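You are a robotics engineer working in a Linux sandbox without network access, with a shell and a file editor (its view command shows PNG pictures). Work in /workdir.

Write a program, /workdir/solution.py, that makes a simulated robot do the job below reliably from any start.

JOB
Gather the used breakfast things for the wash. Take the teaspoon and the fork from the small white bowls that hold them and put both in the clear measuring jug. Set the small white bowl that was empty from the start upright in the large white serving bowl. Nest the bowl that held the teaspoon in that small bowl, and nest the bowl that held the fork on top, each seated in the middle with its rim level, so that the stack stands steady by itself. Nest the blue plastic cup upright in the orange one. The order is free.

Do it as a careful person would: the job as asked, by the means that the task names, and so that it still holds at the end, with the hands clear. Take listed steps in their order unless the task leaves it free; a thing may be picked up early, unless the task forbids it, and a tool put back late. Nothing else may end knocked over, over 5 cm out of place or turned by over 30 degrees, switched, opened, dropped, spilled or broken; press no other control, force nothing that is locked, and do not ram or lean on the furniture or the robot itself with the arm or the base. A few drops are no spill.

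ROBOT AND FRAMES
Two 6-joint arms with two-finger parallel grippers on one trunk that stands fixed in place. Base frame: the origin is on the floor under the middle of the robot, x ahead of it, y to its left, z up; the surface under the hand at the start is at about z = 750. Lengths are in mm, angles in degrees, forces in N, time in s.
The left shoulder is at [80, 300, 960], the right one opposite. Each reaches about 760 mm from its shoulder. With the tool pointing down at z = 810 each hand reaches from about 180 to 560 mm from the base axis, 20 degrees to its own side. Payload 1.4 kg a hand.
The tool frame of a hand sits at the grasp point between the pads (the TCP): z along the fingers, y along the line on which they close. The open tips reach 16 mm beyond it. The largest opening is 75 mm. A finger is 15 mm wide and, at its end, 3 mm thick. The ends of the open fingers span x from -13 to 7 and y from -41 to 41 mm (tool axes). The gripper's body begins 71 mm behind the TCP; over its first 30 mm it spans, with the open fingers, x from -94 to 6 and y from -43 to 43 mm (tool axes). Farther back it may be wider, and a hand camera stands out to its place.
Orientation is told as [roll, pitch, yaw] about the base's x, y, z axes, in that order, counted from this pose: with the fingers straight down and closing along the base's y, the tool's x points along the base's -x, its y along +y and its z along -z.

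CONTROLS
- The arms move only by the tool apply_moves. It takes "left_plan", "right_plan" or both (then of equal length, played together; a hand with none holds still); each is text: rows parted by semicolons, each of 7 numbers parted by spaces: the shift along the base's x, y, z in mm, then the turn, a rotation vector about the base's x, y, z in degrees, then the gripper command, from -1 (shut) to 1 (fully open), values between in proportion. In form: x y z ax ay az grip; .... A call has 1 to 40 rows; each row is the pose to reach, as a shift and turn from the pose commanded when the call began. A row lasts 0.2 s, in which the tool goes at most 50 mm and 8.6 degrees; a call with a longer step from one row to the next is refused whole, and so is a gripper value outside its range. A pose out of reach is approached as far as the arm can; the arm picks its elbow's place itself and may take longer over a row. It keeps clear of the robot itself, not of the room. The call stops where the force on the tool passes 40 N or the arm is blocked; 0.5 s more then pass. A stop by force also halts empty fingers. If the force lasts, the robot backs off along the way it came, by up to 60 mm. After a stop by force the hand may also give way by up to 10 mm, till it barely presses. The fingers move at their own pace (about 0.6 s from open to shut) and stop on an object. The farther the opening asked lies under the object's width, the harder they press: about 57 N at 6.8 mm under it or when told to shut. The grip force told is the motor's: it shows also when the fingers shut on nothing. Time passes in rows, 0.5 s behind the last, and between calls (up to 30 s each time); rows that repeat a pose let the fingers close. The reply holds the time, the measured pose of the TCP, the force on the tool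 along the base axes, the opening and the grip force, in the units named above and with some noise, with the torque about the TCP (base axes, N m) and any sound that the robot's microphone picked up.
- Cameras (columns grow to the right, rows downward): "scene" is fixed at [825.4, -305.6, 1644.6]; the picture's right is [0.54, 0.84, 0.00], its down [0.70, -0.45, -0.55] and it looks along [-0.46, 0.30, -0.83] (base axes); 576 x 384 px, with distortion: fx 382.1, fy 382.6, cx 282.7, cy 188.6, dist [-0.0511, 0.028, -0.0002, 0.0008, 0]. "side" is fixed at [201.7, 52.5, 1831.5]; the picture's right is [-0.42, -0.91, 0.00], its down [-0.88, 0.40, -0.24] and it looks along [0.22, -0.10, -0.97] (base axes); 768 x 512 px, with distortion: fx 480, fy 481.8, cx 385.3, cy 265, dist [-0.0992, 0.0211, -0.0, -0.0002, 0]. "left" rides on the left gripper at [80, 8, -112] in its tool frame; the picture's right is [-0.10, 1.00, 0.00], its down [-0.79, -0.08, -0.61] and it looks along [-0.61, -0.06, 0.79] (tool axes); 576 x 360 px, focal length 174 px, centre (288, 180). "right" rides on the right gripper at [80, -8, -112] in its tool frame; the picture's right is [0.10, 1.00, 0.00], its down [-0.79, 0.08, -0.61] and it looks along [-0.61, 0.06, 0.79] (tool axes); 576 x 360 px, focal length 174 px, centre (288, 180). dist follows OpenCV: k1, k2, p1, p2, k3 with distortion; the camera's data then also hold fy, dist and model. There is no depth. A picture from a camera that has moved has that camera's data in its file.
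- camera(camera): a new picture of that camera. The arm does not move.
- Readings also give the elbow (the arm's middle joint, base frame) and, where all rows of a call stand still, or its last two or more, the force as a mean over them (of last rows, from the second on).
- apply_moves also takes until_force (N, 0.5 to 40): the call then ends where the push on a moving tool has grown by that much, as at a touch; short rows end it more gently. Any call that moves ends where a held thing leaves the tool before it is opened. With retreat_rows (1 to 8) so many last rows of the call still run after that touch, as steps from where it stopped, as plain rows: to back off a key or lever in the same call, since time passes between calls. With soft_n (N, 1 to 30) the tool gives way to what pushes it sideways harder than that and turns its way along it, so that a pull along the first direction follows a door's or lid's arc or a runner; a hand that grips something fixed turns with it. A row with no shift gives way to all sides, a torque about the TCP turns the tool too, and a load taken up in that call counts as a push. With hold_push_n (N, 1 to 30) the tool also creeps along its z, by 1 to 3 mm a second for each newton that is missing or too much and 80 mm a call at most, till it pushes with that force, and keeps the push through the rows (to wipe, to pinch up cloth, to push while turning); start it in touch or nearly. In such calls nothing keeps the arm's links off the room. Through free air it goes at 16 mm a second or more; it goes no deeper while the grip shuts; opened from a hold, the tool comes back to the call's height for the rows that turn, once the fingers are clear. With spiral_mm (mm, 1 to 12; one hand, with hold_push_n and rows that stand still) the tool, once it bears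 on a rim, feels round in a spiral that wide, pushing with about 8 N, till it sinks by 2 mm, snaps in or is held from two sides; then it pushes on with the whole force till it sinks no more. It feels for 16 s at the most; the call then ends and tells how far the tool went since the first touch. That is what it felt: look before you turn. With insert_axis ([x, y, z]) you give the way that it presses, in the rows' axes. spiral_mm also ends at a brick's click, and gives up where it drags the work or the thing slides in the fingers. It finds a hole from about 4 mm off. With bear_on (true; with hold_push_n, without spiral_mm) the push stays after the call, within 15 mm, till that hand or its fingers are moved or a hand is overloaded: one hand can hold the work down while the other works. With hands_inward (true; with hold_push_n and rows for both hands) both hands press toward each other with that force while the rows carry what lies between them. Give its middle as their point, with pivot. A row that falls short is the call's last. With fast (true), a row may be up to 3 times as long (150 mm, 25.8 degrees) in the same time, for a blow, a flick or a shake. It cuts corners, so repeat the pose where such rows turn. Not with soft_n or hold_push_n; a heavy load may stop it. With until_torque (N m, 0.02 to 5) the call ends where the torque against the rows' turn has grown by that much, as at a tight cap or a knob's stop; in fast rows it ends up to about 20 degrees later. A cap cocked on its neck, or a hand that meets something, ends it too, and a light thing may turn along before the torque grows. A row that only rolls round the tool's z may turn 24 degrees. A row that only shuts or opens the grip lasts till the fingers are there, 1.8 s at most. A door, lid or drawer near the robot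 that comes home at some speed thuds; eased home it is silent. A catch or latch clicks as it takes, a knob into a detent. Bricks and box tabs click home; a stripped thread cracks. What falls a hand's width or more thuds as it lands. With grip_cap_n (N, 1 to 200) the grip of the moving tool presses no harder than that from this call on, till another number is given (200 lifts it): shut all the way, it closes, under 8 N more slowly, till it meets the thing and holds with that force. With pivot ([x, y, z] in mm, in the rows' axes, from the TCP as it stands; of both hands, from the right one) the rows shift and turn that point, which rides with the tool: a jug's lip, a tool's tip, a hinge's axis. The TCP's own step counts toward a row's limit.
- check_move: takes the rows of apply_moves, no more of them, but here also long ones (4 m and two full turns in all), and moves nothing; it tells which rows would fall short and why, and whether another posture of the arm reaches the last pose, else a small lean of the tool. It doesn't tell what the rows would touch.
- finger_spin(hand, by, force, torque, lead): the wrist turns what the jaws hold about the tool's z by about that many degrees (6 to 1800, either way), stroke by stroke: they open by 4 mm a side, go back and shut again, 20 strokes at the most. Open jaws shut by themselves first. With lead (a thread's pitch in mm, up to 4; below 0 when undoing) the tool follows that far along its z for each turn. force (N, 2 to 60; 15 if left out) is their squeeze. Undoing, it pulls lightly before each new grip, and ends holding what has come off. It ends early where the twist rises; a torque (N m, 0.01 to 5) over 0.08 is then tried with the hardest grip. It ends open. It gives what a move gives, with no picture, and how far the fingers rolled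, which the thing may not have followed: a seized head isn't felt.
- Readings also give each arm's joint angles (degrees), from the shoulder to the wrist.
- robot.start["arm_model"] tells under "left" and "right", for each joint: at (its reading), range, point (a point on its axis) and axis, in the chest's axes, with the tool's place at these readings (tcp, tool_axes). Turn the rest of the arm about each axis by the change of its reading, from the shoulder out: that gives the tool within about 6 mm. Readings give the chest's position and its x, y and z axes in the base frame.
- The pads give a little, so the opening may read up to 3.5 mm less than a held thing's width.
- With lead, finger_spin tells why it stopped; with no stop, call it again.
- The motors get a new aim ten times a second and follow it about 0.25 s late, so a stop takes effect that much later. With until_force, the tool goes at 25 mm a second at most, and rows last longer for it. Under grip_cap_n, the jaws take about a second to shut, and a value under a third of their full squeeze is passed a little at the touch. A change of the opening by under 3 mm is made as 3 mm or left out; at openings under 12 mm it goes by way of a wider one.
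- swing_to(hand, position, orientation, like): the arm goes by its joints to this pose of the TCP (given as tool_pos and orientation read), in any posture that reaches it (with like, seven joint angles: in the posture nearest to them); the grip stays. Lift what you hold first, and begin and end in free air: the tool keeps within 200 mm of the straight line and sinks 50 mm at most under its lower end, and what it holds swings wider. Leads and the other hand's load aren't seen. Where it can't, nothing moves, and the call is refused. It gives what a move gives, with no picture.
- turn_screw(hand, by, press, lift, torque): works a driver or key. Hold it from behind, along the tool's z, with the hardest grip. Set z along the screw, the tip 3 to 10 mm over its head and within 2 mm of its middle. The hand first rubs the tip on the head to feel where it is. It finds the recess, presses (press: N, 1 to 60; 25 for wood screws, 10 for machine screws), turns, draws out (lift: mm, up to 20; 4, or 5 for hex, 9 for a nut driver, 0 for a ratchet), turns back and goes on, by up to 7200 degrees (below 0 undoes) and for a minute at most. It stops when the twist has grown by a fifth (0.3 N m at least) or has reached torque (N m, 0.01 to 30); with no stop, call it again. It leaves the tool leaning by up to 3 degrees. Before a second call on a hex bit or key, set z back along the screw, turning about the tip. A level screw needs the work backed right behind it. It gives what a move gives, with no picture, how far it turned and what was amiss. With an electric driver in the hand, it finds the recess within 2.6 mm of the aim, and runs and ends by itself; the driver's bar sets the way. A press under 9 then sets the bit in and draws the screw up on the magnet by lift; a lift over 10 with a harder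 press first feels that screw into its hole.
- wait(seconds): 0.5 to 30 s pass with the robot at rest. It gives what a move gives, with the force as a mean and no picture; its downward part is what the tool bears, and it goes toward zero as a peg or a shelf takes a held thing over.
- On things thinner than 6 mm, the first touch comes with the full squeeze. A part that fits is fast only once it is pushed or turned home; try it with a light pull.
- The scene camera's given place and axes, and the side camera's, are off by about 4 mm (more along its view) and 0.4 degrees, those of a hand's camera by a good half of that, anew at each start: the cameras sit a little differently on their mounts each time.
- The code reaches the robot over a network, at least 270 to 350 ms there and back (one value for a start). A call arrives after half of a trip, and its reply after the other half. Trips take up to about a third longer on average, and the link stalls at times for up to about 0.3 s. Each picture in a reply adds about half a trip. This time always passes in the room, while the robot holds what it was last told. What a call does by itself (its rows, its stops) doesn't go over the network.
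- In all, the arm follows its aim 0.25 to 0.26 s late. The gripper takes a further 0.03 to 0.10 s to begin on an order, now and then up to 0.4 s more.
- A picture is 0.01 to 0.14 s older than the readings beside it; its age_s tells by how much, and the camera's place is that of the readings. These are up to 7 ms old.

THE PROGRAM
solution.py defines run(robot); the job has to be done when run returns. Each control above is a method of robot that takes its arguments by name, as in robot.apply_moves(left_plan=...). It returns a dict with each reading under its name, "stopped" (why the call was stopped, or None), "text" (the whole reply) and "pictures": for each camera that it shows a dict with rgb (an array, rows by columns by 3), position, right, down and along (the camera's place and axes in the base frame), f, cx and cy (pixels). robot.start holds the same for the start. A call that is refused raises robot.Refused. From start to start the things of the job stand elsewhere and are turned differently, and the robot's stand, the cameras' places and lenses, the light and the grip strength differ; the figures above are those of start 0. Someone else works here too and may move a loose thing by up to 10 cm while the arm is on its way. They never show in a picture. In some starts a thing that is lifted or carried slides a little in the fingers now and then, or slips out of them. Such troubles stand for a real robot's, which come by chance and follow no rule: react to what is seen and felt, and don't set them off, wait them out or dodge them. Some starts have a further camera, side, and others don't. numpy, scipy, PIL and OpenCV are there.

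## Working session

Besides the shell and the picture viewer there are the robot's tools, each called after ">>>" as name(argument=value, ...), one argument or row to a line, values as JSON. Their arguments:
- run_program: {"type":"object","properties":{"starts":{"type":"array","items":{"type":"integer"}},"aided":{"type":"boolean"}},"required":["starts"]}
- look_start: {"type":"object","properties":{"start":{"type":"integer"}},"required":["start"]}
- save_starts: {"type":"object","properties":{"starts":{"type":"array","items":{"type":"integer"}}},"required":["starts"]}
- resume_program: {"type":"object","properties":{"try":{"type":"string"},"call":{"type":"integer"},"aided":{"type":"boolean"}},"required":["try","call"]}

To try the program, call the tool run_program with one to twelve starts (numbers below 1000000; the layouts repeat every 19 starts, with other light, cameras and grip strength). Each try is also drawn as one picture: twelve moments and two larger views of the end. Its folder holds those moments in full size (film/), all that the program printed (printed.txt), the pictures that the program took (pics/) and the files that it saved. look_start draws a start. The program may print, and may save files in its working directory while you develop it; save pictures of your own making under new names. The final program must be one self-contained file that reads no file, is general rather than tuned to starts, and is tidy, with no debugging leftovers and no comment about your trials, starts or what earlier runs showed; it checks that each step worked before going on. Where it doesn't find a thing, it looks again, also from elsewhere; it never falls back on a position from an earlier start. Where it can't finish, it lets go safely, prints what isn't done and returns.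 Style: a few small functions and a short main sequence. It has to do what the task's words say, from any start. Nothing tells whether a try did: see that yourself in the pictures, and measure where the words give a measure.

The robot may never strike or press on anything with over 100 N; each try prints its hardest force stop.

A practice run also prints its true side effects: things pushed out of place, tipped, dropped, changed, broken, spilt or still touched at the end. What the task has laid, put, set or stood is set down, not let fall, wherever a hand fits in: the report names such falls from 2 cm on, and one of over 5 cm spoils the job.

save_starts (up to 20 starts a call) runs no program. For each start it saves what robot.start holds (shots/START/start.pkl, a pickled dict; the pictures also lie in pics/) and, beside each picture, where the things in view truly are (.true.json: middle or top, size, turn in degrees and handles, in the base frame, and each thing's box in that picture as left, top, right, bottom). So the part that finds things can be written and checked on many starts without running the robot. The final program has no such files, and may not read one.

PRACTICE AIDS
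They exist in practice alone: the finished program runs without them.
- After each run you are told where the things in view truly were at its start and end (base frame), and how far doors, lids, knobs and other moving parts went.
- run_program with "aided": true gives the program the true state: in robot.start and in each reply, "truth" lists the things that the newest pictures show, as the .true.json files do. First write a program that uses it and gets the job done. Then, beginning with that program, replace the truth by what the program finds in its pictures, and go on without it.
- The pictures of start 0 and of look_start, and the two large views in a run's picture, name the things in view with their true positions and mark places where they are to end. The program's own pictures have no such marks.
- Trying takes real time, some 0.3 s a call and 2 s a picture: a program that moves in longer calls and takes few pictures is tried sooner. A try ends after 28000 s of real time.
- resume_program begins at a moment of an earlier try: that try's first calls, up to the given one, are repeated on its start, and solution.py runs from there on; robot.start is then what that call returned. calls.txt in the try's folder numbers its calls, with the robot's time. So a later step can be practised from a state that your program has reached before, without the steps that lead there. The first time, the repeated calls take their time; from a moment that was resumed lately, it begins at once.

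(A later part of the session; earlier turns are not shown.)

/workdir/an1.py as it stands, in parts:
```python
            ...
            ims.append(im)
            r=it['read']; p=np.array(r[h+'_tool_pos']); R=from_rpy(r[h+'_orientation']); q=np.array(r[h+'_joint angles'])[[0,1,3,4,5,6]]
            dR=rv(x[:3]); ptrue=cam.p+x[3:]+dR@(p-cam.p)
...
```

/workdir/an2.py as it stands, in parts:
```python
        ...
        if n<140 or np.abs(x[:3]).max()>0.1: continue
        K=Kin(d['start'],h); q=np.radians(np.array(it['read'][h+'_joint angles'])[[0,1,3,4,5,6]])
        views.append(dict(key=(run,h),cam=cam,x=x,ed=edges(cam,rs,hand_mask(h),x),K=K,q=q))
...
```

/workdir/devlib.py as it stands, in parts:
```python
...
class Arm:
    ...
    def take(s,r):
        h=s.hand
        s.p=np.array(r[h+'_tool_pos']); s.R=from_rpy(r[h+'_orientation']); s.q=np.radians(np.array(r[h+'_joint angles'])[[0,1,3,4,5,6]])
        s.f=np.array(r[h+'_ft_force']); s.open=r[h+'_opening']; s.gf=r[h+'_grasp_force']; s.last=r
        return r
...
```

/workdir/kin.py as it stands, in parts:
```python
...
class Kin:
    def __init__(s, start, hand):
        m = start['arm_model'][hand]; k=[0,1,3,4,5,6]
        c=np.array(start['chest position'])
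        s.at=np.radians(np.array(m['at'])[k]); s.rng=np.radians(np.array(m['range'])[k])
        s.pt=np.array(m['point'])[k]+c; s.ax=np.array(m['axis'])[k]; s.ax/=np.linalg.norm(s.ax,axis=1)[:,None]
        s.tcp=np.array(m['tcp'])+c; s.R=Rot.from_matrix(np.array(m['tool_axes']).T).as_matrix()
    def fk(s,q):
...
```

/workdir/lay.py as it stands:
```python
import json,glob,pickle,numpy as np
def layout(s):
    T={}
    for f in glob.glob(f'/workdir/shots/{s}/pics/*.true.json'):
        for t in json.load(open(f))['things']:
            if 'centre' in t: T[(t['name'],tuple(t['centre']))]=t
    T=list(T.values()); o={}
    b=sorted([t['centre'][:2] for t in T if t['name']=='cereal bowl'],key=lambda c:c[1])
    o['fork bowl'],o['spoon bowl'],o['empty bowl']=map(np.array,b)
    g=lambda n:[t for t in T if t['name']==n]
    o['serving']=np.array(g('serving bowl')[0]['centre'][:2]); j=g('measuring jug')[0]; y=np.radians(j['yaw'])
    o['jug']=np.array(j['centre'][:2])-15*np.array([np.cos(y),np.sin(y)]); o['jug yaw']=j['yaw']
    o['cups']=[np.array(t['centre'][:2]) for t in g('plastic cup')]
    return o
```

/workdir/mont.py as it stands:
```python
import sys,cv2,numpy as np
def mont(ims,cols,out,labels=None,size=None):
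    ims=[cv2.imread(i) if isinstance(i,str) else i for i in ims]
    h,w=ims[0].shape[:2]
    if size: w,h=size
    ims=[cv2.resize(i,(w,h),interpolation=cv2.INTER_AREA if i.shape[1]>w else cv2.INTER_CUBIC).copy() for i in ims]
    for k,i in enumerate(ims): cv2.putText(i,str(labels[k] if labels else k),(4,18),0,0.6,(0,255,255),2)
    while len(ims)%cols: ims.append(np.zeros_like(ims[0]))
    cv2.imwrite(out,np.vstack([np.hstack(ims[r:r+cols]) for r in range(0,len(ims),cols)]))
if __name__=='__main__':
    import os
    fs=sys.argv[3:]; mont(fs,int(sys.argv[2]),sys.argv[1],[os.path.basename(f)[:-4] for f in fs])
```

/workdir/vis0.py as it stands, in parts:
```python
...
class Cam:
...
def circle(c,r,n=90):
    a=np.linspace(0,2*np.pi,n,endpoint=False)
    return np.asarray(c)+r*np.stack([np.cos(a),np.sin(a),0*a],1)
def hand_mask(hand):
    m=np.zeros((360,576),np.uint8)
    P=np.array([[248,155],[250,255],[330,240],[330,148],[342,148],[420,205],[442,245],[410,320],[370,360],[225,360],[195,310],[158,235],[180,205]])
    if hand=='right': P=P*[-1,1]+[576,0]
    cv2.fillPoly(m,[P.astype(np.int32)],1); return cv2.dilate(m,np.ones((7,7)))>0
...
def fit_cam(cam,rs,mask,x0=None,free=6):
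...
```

```bash
cd /workdir
cat > core.py <<'EOF'
import cv2
import numpy as np
from scipy.spatial.transform import Rotation

UP = np.array([0.0, 0.0, 1.0])
TOOL_DOWN = np.diag([-1.0, 1.0, -1.0])
JOINTS = [0, 1, 3, 4, 5, 6]


def unit(v):
    return v / np.maximum(np.linalg.norm(v, axis=-1, keepdims=True), 1e-9)


def turn(vector):
    """Rotation matrices from rotation vectors (radians) of any leading shape."""
    vector = np.asarray(vector, float)
    return Rotation.from_rotvec(vector.reshape(-1, 3)).as_matrix().reshape(vector.shape + (3,))


def turn_between(start, end):
    """Rotation vectors that take the axes start to the axes end."""
    change = end @ np.swapaxes(start, -1, -2)
    return Rotation.from_matrix(change.reshape(-1, 3, 3)).as_rotvec().reshape(change.shape[:-1])


def apply(axes, v):
    return (axes @ np.asarray(v, float)[..., None])[..., 0]


class Arm:
    def __init__(self, robot, name):
        model = robot.start["arm_model"][name]
        chest = np.array(robot.start["chest position"])
        self.robot, self.name = robot, name
        self.zero = np.radians(model["at"])[JOINTS]
        self.low, self.high = np.radians(model["range"])[JOINTS].T
        self.points = np.array(model["point"])[JOINTS] + chest
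        self.axes = unit(np.array(model["axis"])[JOINTS])
        self.tcp = np.array(model["tcp"]) + chest
        self.tool = Rotation.from_matrix(np.array(model["tool_axes"]).T).as_matrix()
        self.bias = np.zeros(6)
        self.grip = 1.0
        self.read(robot.start)

    def forward(self, q):
        axes, shift, pivots, spins = np.eye(3) + 0 * q[..., :1, None], 0, [], []
        for i, (point, axis) in enumerate(zip(self.points, self.axes)):
            pivots.append(axes @ point + shift)
            spins.append(axes @ axis)
            axes = axes @ turn(axis * (q[..., i, None] - self.zero[i]))
            shift = pivots[-1] - axes @ point
        place = axes @ self.tcp + shift
        pivots, spins = np.stack(pivots, -2), np.stack(spins, -2)
        jacobian = np.concatenate([np.cross(spins, place[..., None, :] - pivots), 200 * spins], -1)
        return place, axes @ self.tool, jacobian

    def solve(self, place, axes, seed=None):
        q = np.broadcast_to(self.zero if seed is None else seed, place.shape[:-1] + (6,))
        for _ in range(25):
            now, now_axes, jacobian = self.forward(q)
            error = np.concatenate([place - now, 200 * turn_between(now_axes, axes)], -1)
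            normal = jacobian @ np.swapaxes(jacobian, -1, -2) + 100 * np.eye(6)
            step = np.linalg.solve(normal, jacobian @ error[..., None])[..., 0]
            step /= np.maximum(1, np.abs(step).max(-1, keepdims=True) / 0.4)
            q = np.clip(q + step, self.low, self.high)
        return q, np.linalg.norm(error, axis=-1)

    def slack(self, place, axes):
        q, miss = self.solve(place, axes)
        room = np.degrees(np.minimum(q - self.low, self.high - q)) - [0, 0, 22, 0, 0, 0]
        return np.where(miss < 1, room.min(-1), -30 - miss / 10)

    def read(self, reply):
        self.reply = reply
        place = np.array(reply[self.name + "_tool_pos"])
        axes = Rotation.from_euler("xyz", reply[self.name + "_orientation"], degrees=True).as_matrix() @ TOOL_DOWN
        self.q = self.solve(place, axes, np.radians(reply[self.name + "_joint angles"])[JOINTS])[0]
        self.opening = reply[self.name + "_opening"]
        self.force = np.array(reply[self.name + "_ft_force"])
        return reply["stopped"]

    def pose(self):
        return self.forward(self.q + self.bias)[:2]

    def play(self, shifts, turns, **options):
        rows = np.column_stack([shifts, np.degrees(turns), np.full(len(shifts), self.grip)])
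        plan = "; ".join(" ".join(f"{value:.2f}" for value in row) for row in rows)
        return self.read(self.robot.apply_moves(**{self.name + "_plan": plan}, **options))

    def line(self, place, axes=None, step=30, **options):
        axes = self.pose()[1] if axes is None else axes
        goal, goal_axes, _ = self.forward(self.solve(place, axes, self.q)[0] - self.bias)
        now, now_axes, _ = self.forward(self.q)
        shift, spin = goal - now, turn_between(now_axes, goal_axes)
        count = int(min(40, 1 + max(np.linalg.norm(shift) / step, np.linalg.norm(spin) / 0.12)))
        share = np.arange(1, count + 1)[:, None] / count
        return self.play(share * shift, share * spin, **options)

    def swing(self, place, axes):
        goal = self.solve(place, axes)[0] - self.bias
        parts = int(1 + np.abs(goal - self.q).max() / 1.8)
        for part in range(parts, 0, -1):
            change = (goal - self.q) / part
            share = np.linspace(0, 1, 120)
            path, path_axes, _ = self.forward(self.q + share[:, None] * change)
            path[:, 2] = np.maximum(path[:, 2], min(place[2], path[0, 2]))
            effort = np.maximum(np.linalg.norm(np.diff(path, axis=0), axis=1) / 30,
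                                np.linalg.norm(turn_between(path_axes[:-1], path_axes[1:]), axis=1) / 0.11).cumsum()
            picks = np.minimum(1 + np.searchsorted(effort, np.linspace(0, effort[-1], int(effort[-1]) + 2)[1:]), 119)
            stopped = self.play(path[picks] - path[0], turn_between(path_axes[0], path_axes[picks]))
            if stopped:
                return stopped

    def jaws(self, opening, **options):
        self.grip = opening / 37.5 - 1
        return self.play(np.zeros((2, 3)), np.zeros((2, 3)), **options)
EOF
cat > dev.py <<'EOF'
# oracle helpers for physics experiments
import pickle, os
from core import *
import vis0
from scipy.optimize import least_squares
np.set_printoptions(precision=1,suppress=True,linewidth=200)
OUT=open('dbg.txt','w',buffering=1)
def say(*a): print(*a,file=OUT)
ITEMS=[]
def snap(robot,cam,arm=None,tag=''):
    r=robot.camera(camera=cam); p=r['pictures'][cam]
    ITEMS.append(dict(cam=cam,pic=p,truth=r.get('truth'),q=None if arm is None else arm.q,bias=None if arm is None else arm.bias.copy(),opening=arm and arm.opening,tag=tag))
    return p,r.get('truth') or []
def save(robot): pickle.dump(dict(start=robot.start,items=ITEMS),open('log.pkl','wb'))
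def calib(arm,rims,tag=''):
    pic,T=snap(arm.robot,arm.name,arm,tag); cam=vis0.Cam(pic)
    p0,R0,_=arm.forward(arm.q); p1,R1=arm.pose(); w=turn_between(R0,R1)
    x0=np.r_[w,p1+turn(w)@(cam.p-p0)-cam.p]
    x,n,e,_,_=vis0.fit_cam(cam,rims,vis0.hand_mask(arm.name),x0)
    dR=turn(x[:3]); p=cam.p+x[3:]+dR@(p0-cam.p); R=dR@R0
    say('calib',tag,n,round(e,2),'dp',p-p1,'dr',np.degrees(turn_between(R1,R)))
    if n>120 and np.linalg.norm(p-p1)<20: arm.bias=arm.solve(p,R,arm.q)[0]-arm.q
    return T
def st(arm,tag=''):
    say(tag,arm.name[0],'t',arm.reply['time'],'p',arm.pose()[0],'q',np.degrees(arm.q).round(),'f',arm.force,'open',arm.opening,'gf',arm.reply[arm.name+'_grasp_force'],'stop',arm.reply['stopped'])
def show(T,names):
    say('    truth',[(t['name'][:6],t['centre'],t.get('yaw'),t.get('tilt'),t.get('foot_top_z')) for t in T if 'centre' in t and t['name'] in names])
def settle(arm,p,R,n=3):
    for k in range(n):
        a,b=arm.pose()
        if np.linalg.norm(a-p)<1.2 and np.linalg.norm(turn_between(b,R))<0.012: break
        arm.line(p,R); say('   settle',arm.pose()[0]-p,np.degrees(turn_between(R,arm.pose()[1])))
def tool(az,tilt,roll=0): return turn([0,0,np.radians(az)])@turn([0,-np.radians(tilt),0])@turn([0,0,np.radians(roll)])@TOOL_DOWN
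def rim_axes(alpha,beta,flip,wall):
    out=np.array([np.cos(alpha),np.sin(alpha),0]); w=np.radians(wall)
    down=-UP*np.cos(w)-out*np.sin(w); y=flip*(out*np.cos(w)-UP*np.sin(w))
    x=np.cross(y,down); b=np.radians(beta)
    z=down*np.cos(b)-x*np.sin(b)
    return np.array([np.cross(y,z),y,z]).T, out, down
EOF
cat > solution.py <<'EOF'
import sys; sys.path.insert(0,'/workdir')
from dev import *
def run(robot):
    L=Arm(robot,'left'); Rr=Arm(robot,'right'); T=robot.start['truth']
    bowls=sorted([np.array(t['centre'][:2]) for t in T if t['name']=='cereal bowl' and 'centre' in t],key=lambda c:-c[1])
    serv=[np.array(t['centre'][:2]) for t in T if t['name']=='serving bowl'][0]
    rims=vis0.rims(T)
    for A in (L,Rr): A.line(A.pose()[0]+[0,0,110],tool(0,25))
    calib(L,rims)
    c=bowls[0]; beta=15; flip=-1; depth=14
    def grasp(c,z,arm):
        best=None
        for al in np.radians(np.arange(0,360,10)):
            R,out,down=rim_axes(al,beta,flip,11); p=np.r_[c,z]+73*out+down*depth-16*R[:,2]
            best=(best or [])+[(p,R)]
        P=np.array([b[0] for b in best]); R=np.array([b[1] for b in best])
        s=np.minimum(arm.slack(P,R),arm.slack(P+[0,0,110],R)); k=s.argmax(); say('alpha',k*10,s[k]); return P[k],R[k]
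    p,R=grasp(c,818,L); L.grip=-0.1
    L.swing(p+[0,0,110],R); st(L); calib(L,rims)
    L.line(p-R[:,2]*35,R); st(L); calib(L,rims); settle(L,p-R[:,2]*35,R)
    L.line(p,R,step=12); say(L.pose()[0]-p); settle(L,p,R); calib(L,rims); settle(L,p,R); st(L,'at')
    L.jaws(0); st(L,'shut'); show(snap(robot,'left',L,'shut')[1],['cereal bowl'])
    L.line(p+[0,0,30],R,step=12); st(L,'up'); show(snap(robot,'left',L,'up')[1],['cereal bowl'])
    L.line(p+[0,0,125],R); st(L,'up'); rims2=[r for r in rims if np.linalg.norm(r[1][:2]-c)>1]; show(calib(L,rims2),['cereal bowl'])
    p2,R2=grasp(serv,830,L)
    L.line(p2+[0,0,113],R2); st(L,'over'); show(calib(L,rims2),['cereal bowl'])
    L.line(p2+[0,0,25],R2); st(L,'over'); show(calib(L,rims2),['cereal bowl']); settle(L,p2+[0,0,25],R2)
    L.line(p2+[0,0,-15],R2,step=4,until_force=6); st(L,'down'); say(L.pose()[0]-p2); show(snap(robot,'left',L,'down')[1],['cereal bowl'])
    L.jaws(25); st(L,'open'); show(snap(robot,'left',L,'open')[1],['cereal bowl'])
    L.line(L.pose()[0]-R2[:,2]*70); show(snap(robot,'left',L,'away')[1],['cereal bowl'])
    snap(robot,'scene'); save(robot)
EOF
```

```text
(no output)
```

>>> run_program(
  starts=[3],
  aided=true,
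)

```text
start 3: the program ran to its end; ended at 41 s after 36 calls; force stops 0; side effects: none; picture: runs/009_start3/film.png
truly, at the start (base frame, mm): teaspoon middle [380.0, 29.0, 814.0], turned -90.0 degrees; measuring jug middle [560.0, -45.0, 822.0], turned -90.0 degrees; fork middle [400.0, -180.0, 828.0], turned -90.0 degrees; cereal bowl middle [380.0, 240.0, 784.0], turned -90.0 degrees; serving bowl middle [600.0, 250.0, 800.0], turned -90.0 degrees; cereal bowl middle [380.0, 30.0, 784.0], turned -90.0 degrees; cereal bowl top [380.0, 240.0, 758.0], turned -90.0 degrees; cereal bowl middle [400.0, -180.0, 784.0], turned -90.0 degrees; bowl top [380.0, 30.0, 758.0], turned -90.0 degrees; plastic cup middle [538.0, -295.0, 800.0], turned 132.0 degrees; plastic beaker top [661.0, -255.0, 754.0], turned 92.0 degrees; plastic cup middle [661.0, -255.0, 800.0], turned 92.0 degrees; tumbler middle [610.0, -475.0, 796.0], turned -90.0 degrees; tumbler middle [622.0, -568.0, 796.0], turned -90.0 degrees; microfibre cloth middle [715.0, 64.0, 768.0], its own corners [[606.0, 96.0, 755.0], [715.0, 60.0, 753.0], [763.0, 23.0, 753.0], [717.0, 60.0, 791.0]], 31% lying open
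truly, at the end (base frame, mm): teaspoon middle [380.0, 29.0, 814.0], turned -90.0 degrees; measuring jug middle [560.0, -45.0, 822.0], turned -90.0 degrees; fork middle [400.0, -180.0, 828.0], turned -90.0 degrees; cereal bowl middle [601.0, 246.0, 792.0], turned -150.0 degrees; serving bowl middle [600.0, 250.0, 800.0], turned -90.0 degrees; cereal bowl middle [380.0, 30.0, 784.0], turned -90.0 degrees; cereal bowl top [601.0, 246.0, 766.0], turned -150.0 degrees; cereal bowl middle [400.0, -180.0, 784.0], turned -90.0 degrees; bowl top [380.0, 30.0, 758.0], turned -90.0 degrees; plastic cup middle [538.0, -295.0, 800.0], turned 132.0 degrees; plastic beaker top [661.0, -255.0, 754.0], turned 92.0 degrees; microfibre cloth middle [715.0, 64.0, 768.0], its own corners [[606.0, 96.0, 755.0], [715.0, 60.0, 753.0], [763.0, 23.0, 753.0], [717.0, 60.0, 791.0]], 31% lying open; plastic cup middle [661.0, -255.0, 800.0], turned 92.0 degrees; tumbler middle [610.0, -475.0, 796.0], turned -90.0 degrees; hanging loop middle [754.0, -4.0, 753.0]; tumbler middle [622.0, -568.0, 796.0], turned -90.0 degrees
```

```bash
cd /workdir; d=$(ls -d runs/* | tail -1); cat $d/dbg.txt; python3 mont.py viz/a.png 3 $(ls $d/pics/*.png | tail -9)
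```

```text
calib  414 0.29 dp [ 2.5 -0.8 -5. ] dr [ 0.6  0.1 -2.1]
alpha 260 33.5327465114312
 l t 5.9 p [363.6 166.6 932.3] q [ 29.  11. 102.  55. 105.  18.] f [-3.1  3.  -0.8] open 33.1 gf 0.0 stop None
calib  480 0.36 dp [2.4 2.9 1.2] dr [ 0.2 -0.3 -0. ]
 l t 8.0 p [353.9 164.8 856.8] q [ 30.  16. 114.  39. 105.  19.] f [-1.6  2.8  1.4] open 33.1 gf 0.1 stop None
calib  364 0.4 dp [1.5 0.1 0.2] dr [ 0.2 -0.   0.1]
   settle [-0.3  0.1 -1.5] [0.3 0.1 0. ]
   settle [ 0.   0.6 -2.7] [0.3 0.1 0.3]
   settle [-1.9  1.  -3. ] [0.5 0.4 0.1]
[ 2.  -3.6  5.4]
   settle [-0.1  1.3 -1.1] [-0.1 -0.  -0.2]
   settle [-0.6  1.1 -0.9] [ 0.   0.  -0.2]
   settle [-1.6 -0.  -1.8] [ 0.2  0.3 -0.3]
calib  315 0.38 dp [ 0.3 -0.1  0.2] dr [-0.   0.1  0.1]
   settle [-0.5 -0.6 -0.7] [ 0.   0.4 -0. ]
at l t 18.1 p [362.7 167.9 818.7] q [ 29.  21. 117.  31. 105.  18.] f [-2.7  2.4 -0.4] open 33.1 gf 0.1 stop None
shut l t 19.7 p [363.4 171.2 821.6] q [ 29.  21. 117.  32. 106.  19.] f [-1.7  0.3  2.3] open 3.2 gf 56.1 stop None
    truth [('cereal', [380.0, 240.0, 785.0], -90.0, 2, [749.0, 821.0]), ('cereal', [380.0, 30.0, 784.0], -90.0, 0, [750.0, 818.0]), ('cereal', [400.0, -180.0, 784.0], -90.0, 0, [750.0, 818.0])]
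up l t 21.7 p [356.4 165.3 835.1] q [ 29.  19. 115.  36. 103.  19.] f [-0.4  0.  -5.7] open 2.9 gf 55.7 stop None
    truth [('cereal', [370.0, 230.0, 789.0], -89.0, 8, [741.0, 837.0]), ('cereal', [380.0, 30.0, 784.0], -90.0, 0, [750.0, 818.0]), ('cereal', [400.0, -180.0, 784.0], -90.0, 0, [750.0, 818.0])]
up l t 24.0 p [363.  164.6 942.8] q [ 29.  11.  99.  58. 104.  18.] f [ 0.1  0.2 -5.2] open 2.9 gf 55.8 stop None
calib  309 0.32 dp [-2.7 -3.  -2.5] dr [ 0.1 -0.5 -0.2]
    truth [('cereal', [377.0, 229.0, 897.0], -90.0, 8, [851.0, 943.0]), ('cereal', [380.0, 30.0, 784.0], -90.0, 0, [750.0, 818.0]), ('cereal', [400.0, -180.0, 784.0], -90.0, 0, [750.0, 818.0])]
alpha 200 27.567379565872237
over l t 27.2 p [524.1 230.3 943.6] q [  9.  34.  66.  63.  80. -58.] f [-13.    1.   -7.4] open 2.9 gf 56.2 stop None
calib  158 0.22 dp [-1.4 -2.8  2. ] dr [0.6 1.8 0.1]
    truth [('cereal', [585.0, 247.0, 900.0], -149.0, 10, [853.0, 946.0]), ('cereal', [380.0, 30.0, 784.0], -90.0, 0, [750.0, 818.0]), ('cereal', [400.0, -180.0, 784.0], -90.0, 0, [750.0, 818.0])]
over l t 29.3 p [529.4 228.8 859.9] q [  9.  35.  85.  41.  81. -58.] f [ 4.4 -1.1 -0.9] open 2.9 gf 55.9 stop None
calib  162 0.17 dp [-2.5  3.2  0.5] dr [-0.7 -0.6  0.1]
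    truth [('cereal', [593.0, 251.0, 817.0], -150.0, 7, [774.0, 860.0]), ('cereal', [380.0, 30.0, 784.0], -90.0, 0, [750.0, 818.0]), ('cereal', [400.0, -180.0, 784.0], -90.0, 0, [750.0, 818.0])]
   settle [-4.8  3.6 -4.6] [0.1 0.6 0.1]
   settle [ 3.4 -1.5  1.4] [ 0.  -0.3 -0.3]
   settle [ 0.9 -0.9 -2.4] [ 0.2  0.  -0.2]
down l t 36.1 p [534.3 228.5 833.8] q [ 10.  38.  87.  35.  82. -58.] f [ 0.3 -0.2  0. ] open 2.9 gf 56.0 stop stopped in row 10 (left hand): the force on the tool changed by as much as was asked; the commanded pose now lies on the row's line, as far along as the tool got
[ 4.6 -0.3  2.4]
    truth [('cereal', [603.0, 247.0, 795.0], -150.0, 4, [754.0, 835.0]), ('cereal', [380.0, 30.0, 784.0], -90.0, 0, [750.0, 818.0]), ('cereal', [400.0, -180.0, 784.0], -90.0, 0, [750.0, 818.0])]
open l t 38.1 p [534.  228.7 833.7] q [ 10.  38.  87.  35.  82. -58.] f [ 1.3 -0.8  1.2] open 24.8 gf 0.0 stop None
    truth [('cereal', [601.0, 246.0, 792.0], -150.0, 0, [758.0, 826.0]), ('cereal', [380.0, 30.0, 784.0], -90.0, 0, [750.0, 818.0]), ('cereal', [400.0, -180.0, 784.0], -90.0, 0, [750.0, 818.0])]
    truth [('cereal', [601.0, 246.0, 792.0], -150.0, 0, [758.0, 826.0]), ('cereal', [380.0, 30.0, 784.0], -90.0, 0, [750.0, 818.0]), ('cereal', [400.0, -180.0, 784.0], -90.0, 0, [750.0, 818.0])]
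```

View /workdir/viz/a.png

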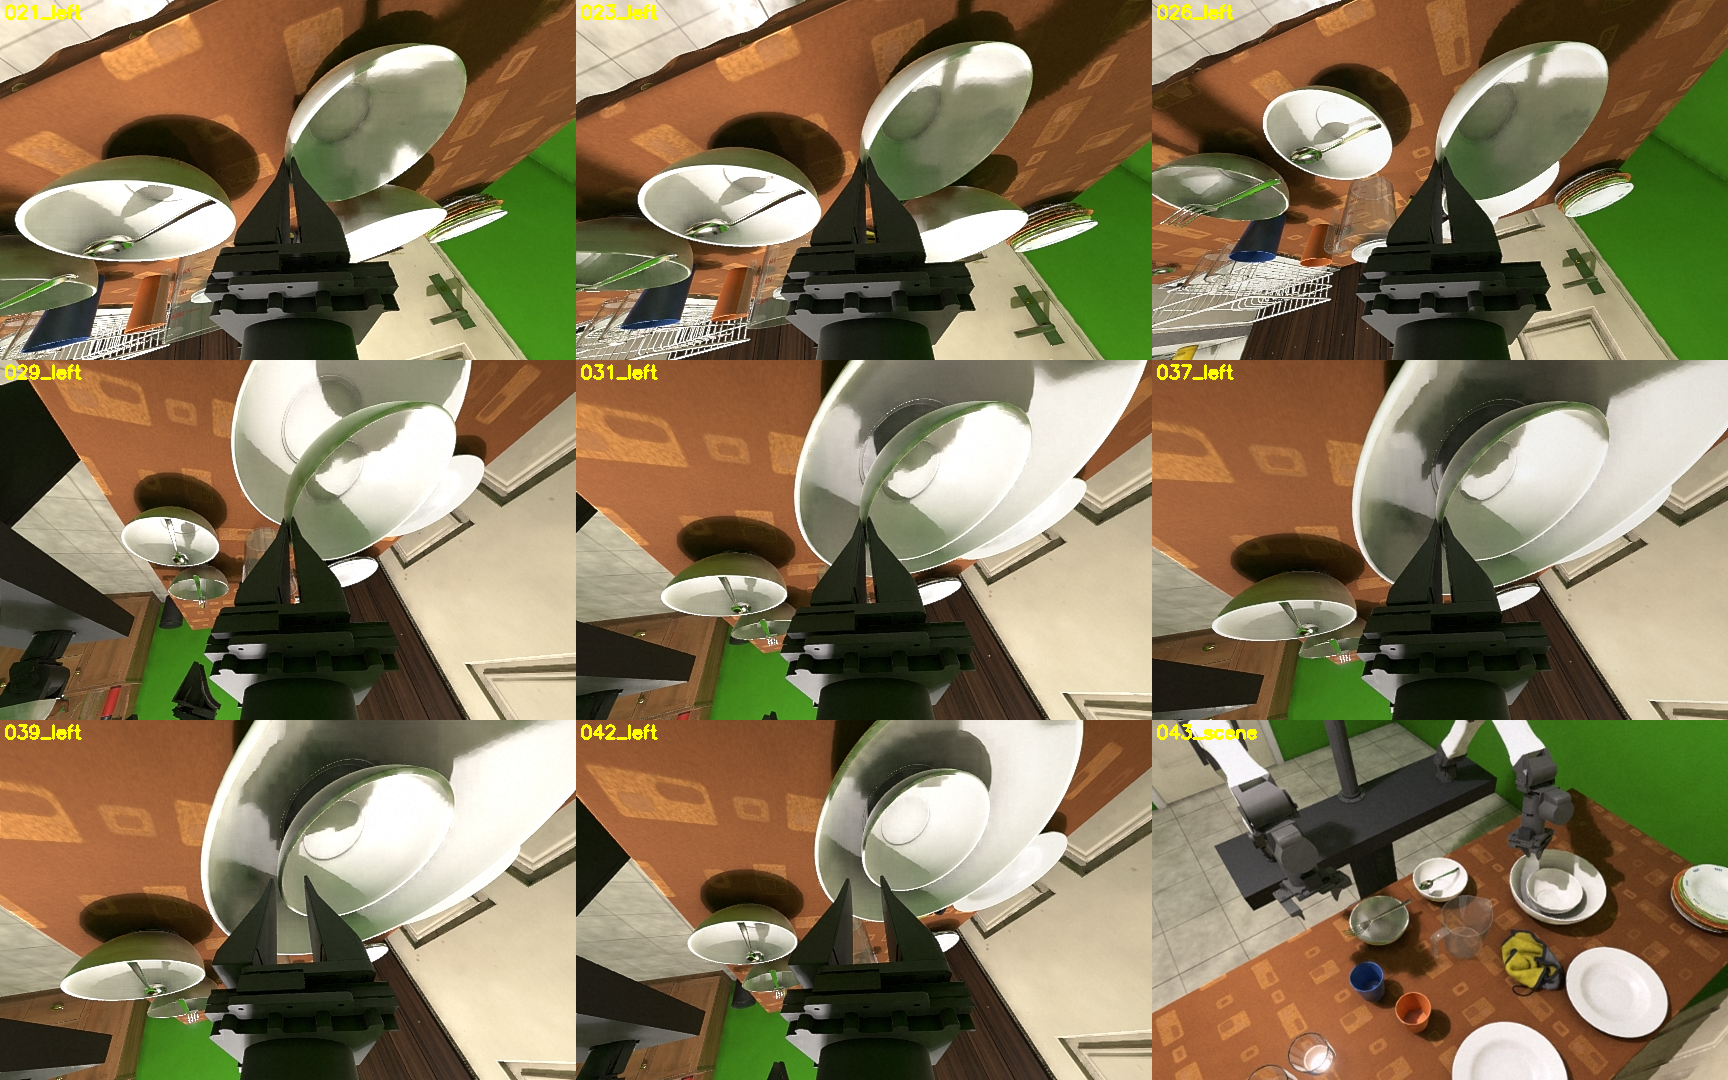

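```bash
cd /workdir; cat > solution.py <<'EOF'
import sys; sys.path.insert(0,'/workdir')
from dev import *
def run(robot):
    L=Arm(robot,'left')
    cmd=np.array([397.6,300,885.]); 
    def mv(d,w=(0,0,0),n=None,waits=(0.5,1,3)):
        nonlocal cmd
        d=np.array(d,float); w=np.radians(w); n=n or int(1+max(np.linalg.norm(d)/30,np.linalg.norm(w)/.12)); s=np.arange(1,n+1)[:,None]/n
        L.play(s*d,s*w); cmd=cmd+d; o=[L.pose()[0]-cmd]
        for t in waits: L.read(robot.wait(seconds=t)); o.append(L.pose()[0]-cmd)
        say(d,n,*o,L.force)
    mv([0,0,0]); mv([0,0,110],[0,-30,0]); mv([150,0,0]); mv([0,0,-50]); mv([0,0,-30],n=4); mv([0,0,-5]); mv([0,0,5]); mv([0,0,2]); mv([0,0,2]);mv([0,0,2])
    mv([3,0,0]); mv([3,0,0]); mv([-3,0,0]); mv([-3,0,0]); mv([0,3,0]); mv([0,3,0]); mv([0,-3,0]); mv([0,-3,0]); mv([0,0,60]); mv([0,-100,0]); mv([-100,0,0]); mv([0,0,-50]); mv([20,0,-30],n=4)
    mv([0,0,50]); mv([180,100,0],[0,-20,0]); mv([0,0,-40]);mv([0,0,-20],n=5); mv([0,0,40])
EOF
```

```text
(no output)
```

>>> run_program(
  starts=[3],
  aided=true,
)

```text
start 3: the program ran to its end; ended at 238 s after 112 calls; force stops 0; side effects: none; picture: runs/010_start3/film.png
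truly, at the start (base frame, mm): teaspoon middle [380.0, 29.0, 814.0], turned -90.0 degrees; measuring jug middle [560.0, -45.0, 822.0], turned -90.0 degrees; fork middle [400.0, -180.0, 828.0], turned -90.0 degrees; cereal bowl middle [380.0, 240.0, 784.0], turned -90.0 degrees; serving bowl middle [600.0, 250.0, 800.0], turned -90.0 degrees; cereal bowl middle [380.0, 30.0, 784.0], turned -90.0 degrees; cereal bowl top [380.0, 240.0, 758.0], turned -90.0 degrees; cereal bowl middle [400.0, -180.0, 784.0], turned -90.0 degrees; bowl top [380.0, 30.0, 758.0], turned -90.0 degrees; plastic cup middle [538.0, -295.0, 800.0], turned 132.0 degrees; plastic beaker top [661.0, -255.0, 754.0], turned 92.0 degrees; plastic cup middle [661.0, -255.0, 800.0], turned 92.0 degrees; tumbler middle [610.0, -475.0, 796.0], turned -90.0 degrees; tumbler middle [622.0, -568.0, 796.0], turned -90.0 degrees; microfibre cloth middle [715.0, 64.0, 768.0], its own corners [[606.0, 96.0, 755.0], [715.0, 60.0, 753.0], [763.0, 23.0, 753.0], [717.0, 60.0, 791.0]], 31% lying open
truly, at the end (base frame, mm): teaspoon middle [380.0, 29.0, 814.0], turned -90.0 degrees; measuring jug middle [560.0, -45.0, 822.0], turned -90.0 degrees; fork middle [400.0, -180.0, 828.0], turned -90.0 degrees; cereal bowl middle [380.0, 240.0, 784.0], turned -90.0 degrees; serving bowl middle [600.0, 250.0, 800.0], turned -90.0 degrees; cereal bowl middle [380.0, 30.0, 784.0], turned -90.0 degrees; cereal bowl top [380.0, 240.0, 758.0], turned -90.0 degrees; cereal bowl middle [400.0, -180.0, 784.0], turned -90.0 degrees; bowl top [380.0, 30.0, 758.0], turned -90.0 degrees; plastic cup middle [538.0, -295.0, 800.0], turned 132.0 degrees; plastic beaker top [661.0, -255.0, 754.0], turned 92.0 degrees; plastic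 cup middle [661.0, -255.0, 800.0], turned 92.0 degrees; microfibre cloth middle [715.0, 64.0, 768.0], its own corners [[606.0, 96.0, 755.0], [715.0, 60.0, 753.0], [763.0, 23.0, 753.0], [717.0, 60.0, 791.0]], 31% lying open; tumbler middle [610.0, -475.0, 796.0], turned -90.0 degrees; large soup plate middle [890.0, 160.0, 769.0], turned 160.0 degrees; hanging loop middle [754.0, -4.0, 753.0]
```

```bash
cd /workdir; d=$(ls -d runs/* | tail -1); cat $d/dbg.txt
```

```text
[0. 0. 0.] 1 [-0.4 -2.8 -0.1] [-0.4 -2.8 -0.1] [-0.4 -2.8 -0.1] [-0.4 -2.8 -0.1] [-0.3 -0.8  0.6]
[  0.   0. 110.] 5 [ 0.8 -4.3  0. ] [ 0.7 -4.8 -0.1] [ 0.7 -4.8 -0.1] [ 0.6 -4.8 -0.2] [2.1 0.3 1.1]
[150.   0.   0.] 6 [-1.3 -4.9  2.1] [-1.  -4.4  2.3] [-0.2 -4.1  2. ] [ 0.  -4.   2.1] [-5.6 -0.8 -2.3]
[  0.   0. -50.] 2 [ 0.3 -3.9  3. ] [ 0.2 -3.8  3. ] [ 0.2 -3.8  2.9] [ 0.1 -3.7  2.8] [ 1.6 -0.7  1. ]
[  0.   0. -30.] 4 [ 0.9 -3.9  8.6] [ 1.  -3.8  8.1] [ 1.1 -4.   7.8] [ 0.9 -3.9  7.4] [-1.1 -0.1  2.1]
[ 0.  0. -5.] 1 [-0.1 -3.3  7.2] [-0.2 -3.4  7. ] [-0.3 -3.3  6.8] [-0.3 -3.2  6.5] [0.3 0.4 2.3]
[0. 0. 5.] 1 [-1.7 -2.8  1.4] [-1.7 -2.8  1.2] [-1.7 -2.7  1.2] [-1.6 -2.6  1.3] [-2.1  0.4 -0.6]
[0. 0. 2.] 1 [-1.8 -2.6 -0.3] [-1.7 -2.6 -0.1] [-1.8 -2.8  0.2] [-1.7 -2.7  0.4] [-4.6  0.3 -0.4]
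[0. 0. 2.] 1 [-1.1 -2.5 -0.3] [-1.1 -2.4 -0.2] [-1.  -2.4 -0.1] [-0.8 -2.3 -0. ] [-3.2 -0.6 -1.5]
[0. 0. 2.] 1 [-1.8 -2.6 -1.5] [-1.2 -2.8 -0.7] [-1.1 -2.8 -0.6] [-0.9 -2.7 -0.4] [-2.5 -0.6 -1.8]
[3. 0. 0.] 1 [-1.1 -2.6  2.9] [-1.  -2.6  3. ] [-1.  -2.6  3. ] [-0.8 -2.9  3.1] [-4.3  0.4 -1.2]
[3. 0. 0.] 1 [-1.2 -2.9  2.6] [-1.2 -2.9  2.5] [-1.1 -2.9  2.6] [-1.  -2.9  2.7] [-4.7 -0.1 -2.3]
[-3.  0.  0.] 1 [ 1.8 -2.8  2.5] [ 1.7 -2.8  2.4] [ 1.6 -2.8  2.3] [ 1.5 -2.8  2.1] [ 2.7 -0.7  0.6]
[-3.  0.  0.] 1 [-0.7 -2.6 -4.1] [-0.8 -2.9 -4.3] [-0.8 -2.9 -4.3] [-0.9 -2.9 -4.2] [3.7 0.8 0. ]
[0. 3. 0.] 1 [-1.1 -4.2 -4.2] [-1.1 -4.2 -4.2] [-1.1 -4.1 -4.2] [-1.2 -4.  -4.2] [ 2.8 -1.   0.3]
[0. 3. 0.] 1 [-1.2 -3.5 -4.2] [-1.2 -3.5 -4.2] [-1.3 -3.4 -4.2] [-1.3 -3.2 -4.2] [ 2.2 -0.6  0.8]
[ 0. -3.  0.] 1 [-1.3 -2.5 -4.2] [-1.3 -2.1 -4. ] [-1.3 -2.2 -3.9] [-1.3 -2.2 -3.8] [2.1 0.2 1.2]
[ 0. -3.  0.] 1 [-1.1 -0.2 -3.8] [-1.2 -0.3 -4. ] [-1.2 -0.4 -4. ] [-1.2 -0.5 -3.9] [ 2.4  1.5 -0.4]
[ 0.  0. 60.] 3 [-0.7 -1.  -8. ] [-0.6 -1.1 -7.7] [-0.6 -1.1 -7.5] [-0.2 -1.2 -7.3] [-0.6  0.2 -2. ]
[   0. -100.    0.] 4 [-0.7 -3.6  1.7] [-0.8 -4.1  1.9] [-1.2 -4.   2. ] [-1.1 -4.   2.1] [-4.1  1.6 -0.8]
[-100.    0.    0.] 4 [-1.6  1.4 -2.9] [-1.8  1.3 -3. ] [-1.8  1.3 -3.1] [-2.   1.2 -3.2] [ 4.4 -0.3  1.3]
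[  0.   0. -50.] 2 [ 0.6 -1.5  4. ] [ 0.5 -1.5  3.8] [ 0.3 -1.5  3.7] [ 0.  -1.6  3.3] [0.2 0.6 2. ]
[ 20.   0. -30.] 4 [-3.2 -2.7  1.4] [-3.2 -2.6  1.5] [-3.2 -2.7  1.2] [-3.1 -2.7  1.3] [-2.2  1.3  0.1]
[ 0.  0. 50.] 2 [-1.8 -2.3 -7.4] [-1.9 -1.7 -6.7] [-1.8 -1.7 -6.5] [-1.6 -1.6 -6.2] [ 0.2 -0.3 -0.6]
[180. 100.   0.] 7 [-1.4 -6.   1.8] [-1.4 -5.7  2. ] [-1.3 -5.7  2.1] [-1.1 -5.6  2.3] [-6.1  0.   0. ]
[  0.   0. -40.] 2 [ 1.2 -4.   8. ] [ 1.1 -3.7  7.7] [ 1.  -3.6  7.5] [ 0.7 -3.5  7.1] [0.1 0.  1.9]
[  0.   0. -20.] 5 [ 0.4 -5.1  7.7] [ 0.2 -3.7  7.5] [ 0.1 -3.7  7.4] [-0.  -3.7  7. ] [ 0.4 -0.1  1. ]
[ 0.  0. 40.] 2 [ -2.7  -4.1 -12.6] [ -2.7  -3.4 -12.7] [ -2.6  -3.4 -12.4] [ -2.3  -3.4 -11.7] [ 0.8 -0.3 -1.6]
```

```bash
cd /workdir
cat > see.py <<'EOF'
from core import *
from scipy.ndimage import map_coordinates
class View:
    def __init__(self, picture, hidden=None):
        self.place = np.array(picture["position"], float)
        self.axes = Rotation.from_matrix(np.array([picture[k] for k in ("right", "down", "along")]).T).as_matrix()
        self.focal = np.array([picture["f"], picture.get("fy", picture["f"])])
        self.centre = np.array([picture["cx"], picture["cy"]]) - 0.5
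        self.dist = np.array(picture.get("dist", np.zeros(5)))
        self.rgb = cv2.GaussianBlur(np.asarray(picture["rgb"], np.float32), (0, 0), 0.7)
        self.clear = np.zeros(self.rgb.shape[:2], np.float32)
        self.clear[2:-2, 2:-2] = 1
        if hidden is not None:
            cv2.fillPoly(self.clear, [np.int32(h) for h in hidden], 0)

    def project(self, points):
        x, y, z = np.moveaxis((points - self.place) @ self.axes, -1, 0)
        x, y = (np.clip(v / np.maximum(z, 1), -3, 3) for v in (x, y))
        k1, k2, p1, p2, k3 = self.dist
        r2 = x * x + y * y
        gain = 1 + r2 * (k1 + r2 * (k2 + r2 * k3))
        bent = [x * gain + 2 * p1 * x * y + p2 * (r2 + 2 * x * x), y * gain + 2 * p2 * x * y + p1 * (r2 + 2 * y * y)]
        return np.stack(bent, -1) * self.focal + self.centre

    @staticmethod
    def sample(image, pixels):
        flat = np.float32(pixels).reshape(-1, pixels.shape[-2], 2)
        return cv2.remap(image, flat, None, cv2.INTER_LINEAR).reshape(pixels.shape[:-1] + image.shape[2:])

def ring(centre, axes, radius, count=120):
    angle = np.linspace(0, 2 * np.pi, count, endpoint=False)
    out = np.cos(angle)[:, None] * axes[:, 0] + np.sin(angle)[:, None] * axes[:, 1]
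    return centre + radius * out, np.cross(axes[:, 2], out), out

def edges(view, points, along, out, reach, white, lip=0.0):
    pixel = view.project(points)
    slope = np.stack([view.project(points + d) - pixel for d in np.eye(3) * 0.1], 1) * 10
    normal = unit(np.einsum("ni,nij->nj", along, slope) @ [[0, 1], [-1, 0]])
    normal *= np.sign(np.einsum("ni,nij,nj->n", out, slope, normal))[:, None]
    gain = apply(slope, normal)
    steps = np.arange(-reach - 0.5, reach + 0.6, 0.5)
    probe = pixel[:, None] + (steps + lip * np.linalg.norm(gain, axis=1)[:, None])[..., None] * normal[:, None]
    change = np.gradient(view.sample(view.rgb, probe), axis=1)
    strength = (-change[..., 2] if white else np.linalg.norm(change, axis=2) / 1.5) * (view.sample(view.clear, probe) > 0.99)
    best = (np.minimum(strength, 6 + strength / 10) * (1 - 0.4 * (steps / reach) ** 2))[:, 1:-1].argmax(1) + 1
    a, b, c = (strength[np.arange(len(best)), best + k] for k in (-1, 0, 1))
    offset = steps[best] + np.clip(0.25 * (a - c) / np.minimum(a - 2 * b + c, -1e-3), -0.5, 0.5)
    seen = view.sample(view.clear, pixel[None])[0] > 0.99
    return gain, offset, seen & (b > 1.5), seen

def fit_free(view, centre, axes, radius, white, lip, reaches=(14, 10, 6, 4, 3, 2, 2)):
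    x = np.zeros(6); prior = np.diag(1 / np.array([8, 8, 8, .15, .15, .15]) ** 2)
    for reach in reaches:
        c, a = centre + x[:3], turn(x[3:]) @ axes
        points, along, out = ring(c, a, radius)
        gain, offset, found, seen = edges(view, points, along, out, reach, white, lip)
        rows = np.hstack([gain, np.cross(points - c, gain)]); step = np.zeros(6)
        for _ in range(5):
            w = found / (1 + ((offset - rows @ step) / (reach / 3)) ** 2) ** 2 / (reach / 2) ** 2
            step = np.linalg.solve(rows.T @ (w[:, None] * rows) + prior, rows.T @ (w * offset) - prior @ x)
        x += step
    return centre + x[:3], turn(x[3:]) @ axes, (found & (np.abs(offset) < 1)).sum(), seen.sum()

def hand_view(arm, pic):
    h = arm.opening * 0.6
    P = np.array([[284 - h, 150], [298 + h, 146], [345 + h*1.9, 205], [365 + h*1.8, 245], [410, 262], [410, 320], [370, 360], [225, 360], [195, 310], [200,255], [232 - h*1.7, 235], [245 - h*1.5, 195]])
    if arm.name == "right": P = P * [-1, 1] + [576, 0]
    v = View(pic, [P])
    p0, R0, _ = arm.forward(arm.q); p1, R1 = arm.pose(); d = R1 @ R0.T
    v.place, v.axes = p1 + d @ (v.place - p0), d @ v.axes
    return v
EOF
cat >> dev.py <<'EOF'
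from see import *
def held(arm,c,A,radius=73.8,white=True,lip=1.2,tag='held'):
    """c,A in tool frame -> refined"""
    pic=ITEMS[-1]['pic']; v=hand_view(arm,pic); p,R=arm.pose()
    c2,A2,n,m=fit_free(v,p+R@c,R@A,radius,white,lip)
    say('  ',tag,'c',c2,'tiltvec',np.degrees(A2[:2,2]),'n',n,m,'moved',R.T@(c2-p)-c)
    im=pic['rgb'][:,:,::-1].copy()
    for u in v.project(ring(c2,A2,radius)[0]): cv2.circle(im,tuple(np.round(u).astype(int)),0,(0,0,255),-1)
    cv2.imwrite(f'held_{len(ITEMS):03d}.png',im)
    return R.T@(c2-p),R.T@A2
def level(R,A):
    n=R@A[:,2]; w=np.cross(n,UP); return turn(unit(w)*np.arcsin(np.linalg.norm(w)))@R
EOF
cat > solution.py <<'EOF'
import sys; sys.path.insert(0,'/workdir')
from dev import *
def run(robot):
    L=Arm(robot,'left'); Rr=Arm(robot,'right'); T=robot.start['truth']
    bowls=sorted([np.array(t['centre'][:2]) for t in T if t['name']=='cereal bowl' and 'centre' in t],key=lambda c:-c[1])
    serv=[np.array(t['centre'][:2]) for t in T if t['name']=='serving bowl'][0]
    rims=vis0.rims(T)
    for A in (L,Rr): A.line(A.pose()[0]+[0,0,110],tool(0,25))
    Rr.line(np.array([250,-450,1000.]),tool(-30,10))
    calib(L,rims)
    beta=15; flip=-1; depth=14; wall=17
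    def grasp(c,z,arm):
        best=[]
        for al in np.radians(np.arange(0,360,10)):
            R,out,down=rim_axes(al,beta,flip,wall); p=np.r_[c,z]+73.5*out+down*depth-16*R[:,2]; best.append((p,R))
        P=np.array([b[0] for b in best]); R=np.array([b[1] for b in best])
        s=np.minimum(arm.slack(P,R),arm.slack(P+[0,0,110],R))-30*np.abs(np.sin(np.radians(np.arange(0,360,10)-180)/2))**2; k=s.argmax(); say('alpha',k*10,s[k]); return P[k],R[k]
    seat=np.r_[serv,825.]
    B=['cereal bowl']
    for k,c in enumerate(bowls):
        if k: c=c*1.0
        p,R=grasp(c,818,L); L.grip=-0.15
        L.swing(p+[0,0,110],R); calib(L,rims)
        L.line(p-R[:,2]*40,R); calib(L,rims); L.line(p-R[:,2]*18,R,step=12)
        L.line(p,R,step=10); say('at err',L.pose()[0]-p); 
        L.jaws(0); st(L,'shut'); p1,R1=L.pose(); hc,hA=R1.T@(np.r_[c,816.8]-p1),R1.T
        rims=[r for r in rims if np.linalg.norm(r[1][:2]-c)>1]
        L.line(p+[0,0,135],R,step=20); st(L,'up'); show(calib(L,rims),B); hc,hA=held(L,hc,hA)
        p2,R2=grasp(serv,830,L); R2=level(R2,hA)
        L.line(np.array([380,240,950.]),R2) if k else None
        L.line(seat+[0,0,115]-R2@hc,R2); st(L,'over'); show(calib(L,rims),B); hc,hA=held(L,hc,hA); R2=level(R2,hA)
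        L.line(seat+[0,0,30]-R2@hc,R2); show(calib(L,rims),B); hc,hA=held(L,hc,hA); R2=level(R2,hA)
        L.line(seat+[0,0,12]-R2@hc,R2,step=10); show(calib(L,rims),B); held(L,hc,hA)
        L.line(seat+[0,0,-15]-R2@hc,R2,step=4,until_force=5); st(L,'down'); show(calib(L,rims),B); c2,A2=held(L,hc,hA)
        L.jaws(16); st(L,'open'); show(calib(L,rims),B); c2,A2=held(L,c2,A2); p1,R1=L.pose(); top=p1+R1@c2
        L.line(L.pose()[0]-R2[:,2]*70); show(calib(L,rims),B); p1,R1=L.pose(); held(L,R1.T@(top-p1),R1.T)
        seat=top+[0,0,20]
        L.line(L.pose()[0]+[0,0,50])
        if k==1: break
    snap(robot,'scene'); save(robot)
EOF
cat > last.sh <<'EOF'
ls -d /workdir/runs/* | tail -${1:-1} | head -1
EOF
```

```text
(no output)
```

>>> run_program(
  starts=[3],
  aided=true,
)

```text
start 3: the program ran to its end; ended at 64 s after 50 calls; force stops 0; side effects: none; picture: runs/011_start3/film.png
truly, at the start (base frame, mm): teaspoon middle [380.0, 29.0, 814.0], turned -90.0 degrees; measuring jug middle [560.0, -45.0, 822.0], turned -90.0 degrees; fork middle [400.0, -180.0, 828.0], turned -90.0 degrees; cereal bowl middle [380.0, 240.0, 784.0], turned -90.0 degrees; serving bowl middle [600.0, 250.0, 800.0], turned -90.0 degrees; cereal bowl middle [380.0, 30.0, 784.0], turned -90.0 degrees; cereal bowl top [380.0, 240.0, 758.0], turned -90.0 degrees; cereal bowl middle [400.0, -180.0, 784.0], turned -90.0 degrees; bowl top [380.0, 30.0, 758.0], turned -90.0 degrees; plastic cup middle [538.0, -295.0, 800.0], turned 132.0 degrees; plastic beaker top [661.0, -255.0, 754.0], turned 92.0 degrees; plastic cup middle [661.0, -255.0, 800.0], turned 92.0 degrees; tumbler middle [610.0, -475.0, 796.0], turned -90.0 degrees; tumbler middle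 [622.0, -568.0, 796.0], turned -90.0 degrees; microfibre cloth middle [715.0, 64.0, 768.0], its own corners [[606.0, 96.0, 755.0], [715.0, 60.0, 753.0], [763.0, 23.0, 753.0], [717.0, 60.0, 791.0]], 31% lying open
truly, at the end (base frame, mm): teaspoon middle [602.0, 245.0, 849.0], turned -99.0 degrees; measuring jug middle [560.0, -45.0, 822.0], turned -90.0 degrees; fork middle [400.0, -180.0, 828.0], turned -90.0 degrees; cereal bowl middle [600.0, 249.0, 792.0], turned -146.0 degrees; serving bowl middle [600.0, 250.0, 800.0], turned -90.0 degrees; cereal bowl middle [603.0, 245.0, 819.0], turned -99.0 degrees; cereal bowl top [600.0, 249.0, 766.0], turned -146.0 degrees; cereal bowl middle [400.0, -180.0, 784.0], turned -90.0 degrees; bowl top [603.0, 245.0, 793.0], turned -99.0 degrees; plastic cup middle [538.0, -295.0, 800.0], turned 132.0 degrees; plastic beaker top [661.0, -255.0, 754.0], turned 92.0 degrees; microfibre cloth middle [715.0, 64.0, 768.0], its own corners [[606.0, 96.0, 755.0], [715.0, 60.0, 753.0], [763.0, 23.0, 753.0], [717.0, 60.0, 791.0]], 31% lying open; hanging loop middle [754.0, -4.0, 753.0]; tumbler middle [610.0, -475.0, 796.0], turned -90.0 degrees; large soup plate middle [890.0, 160.0, 769.0], turned 160.0 degrees; tumbler middle [622.0, -568.0, 796.0], turned -90.0 degrees
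```

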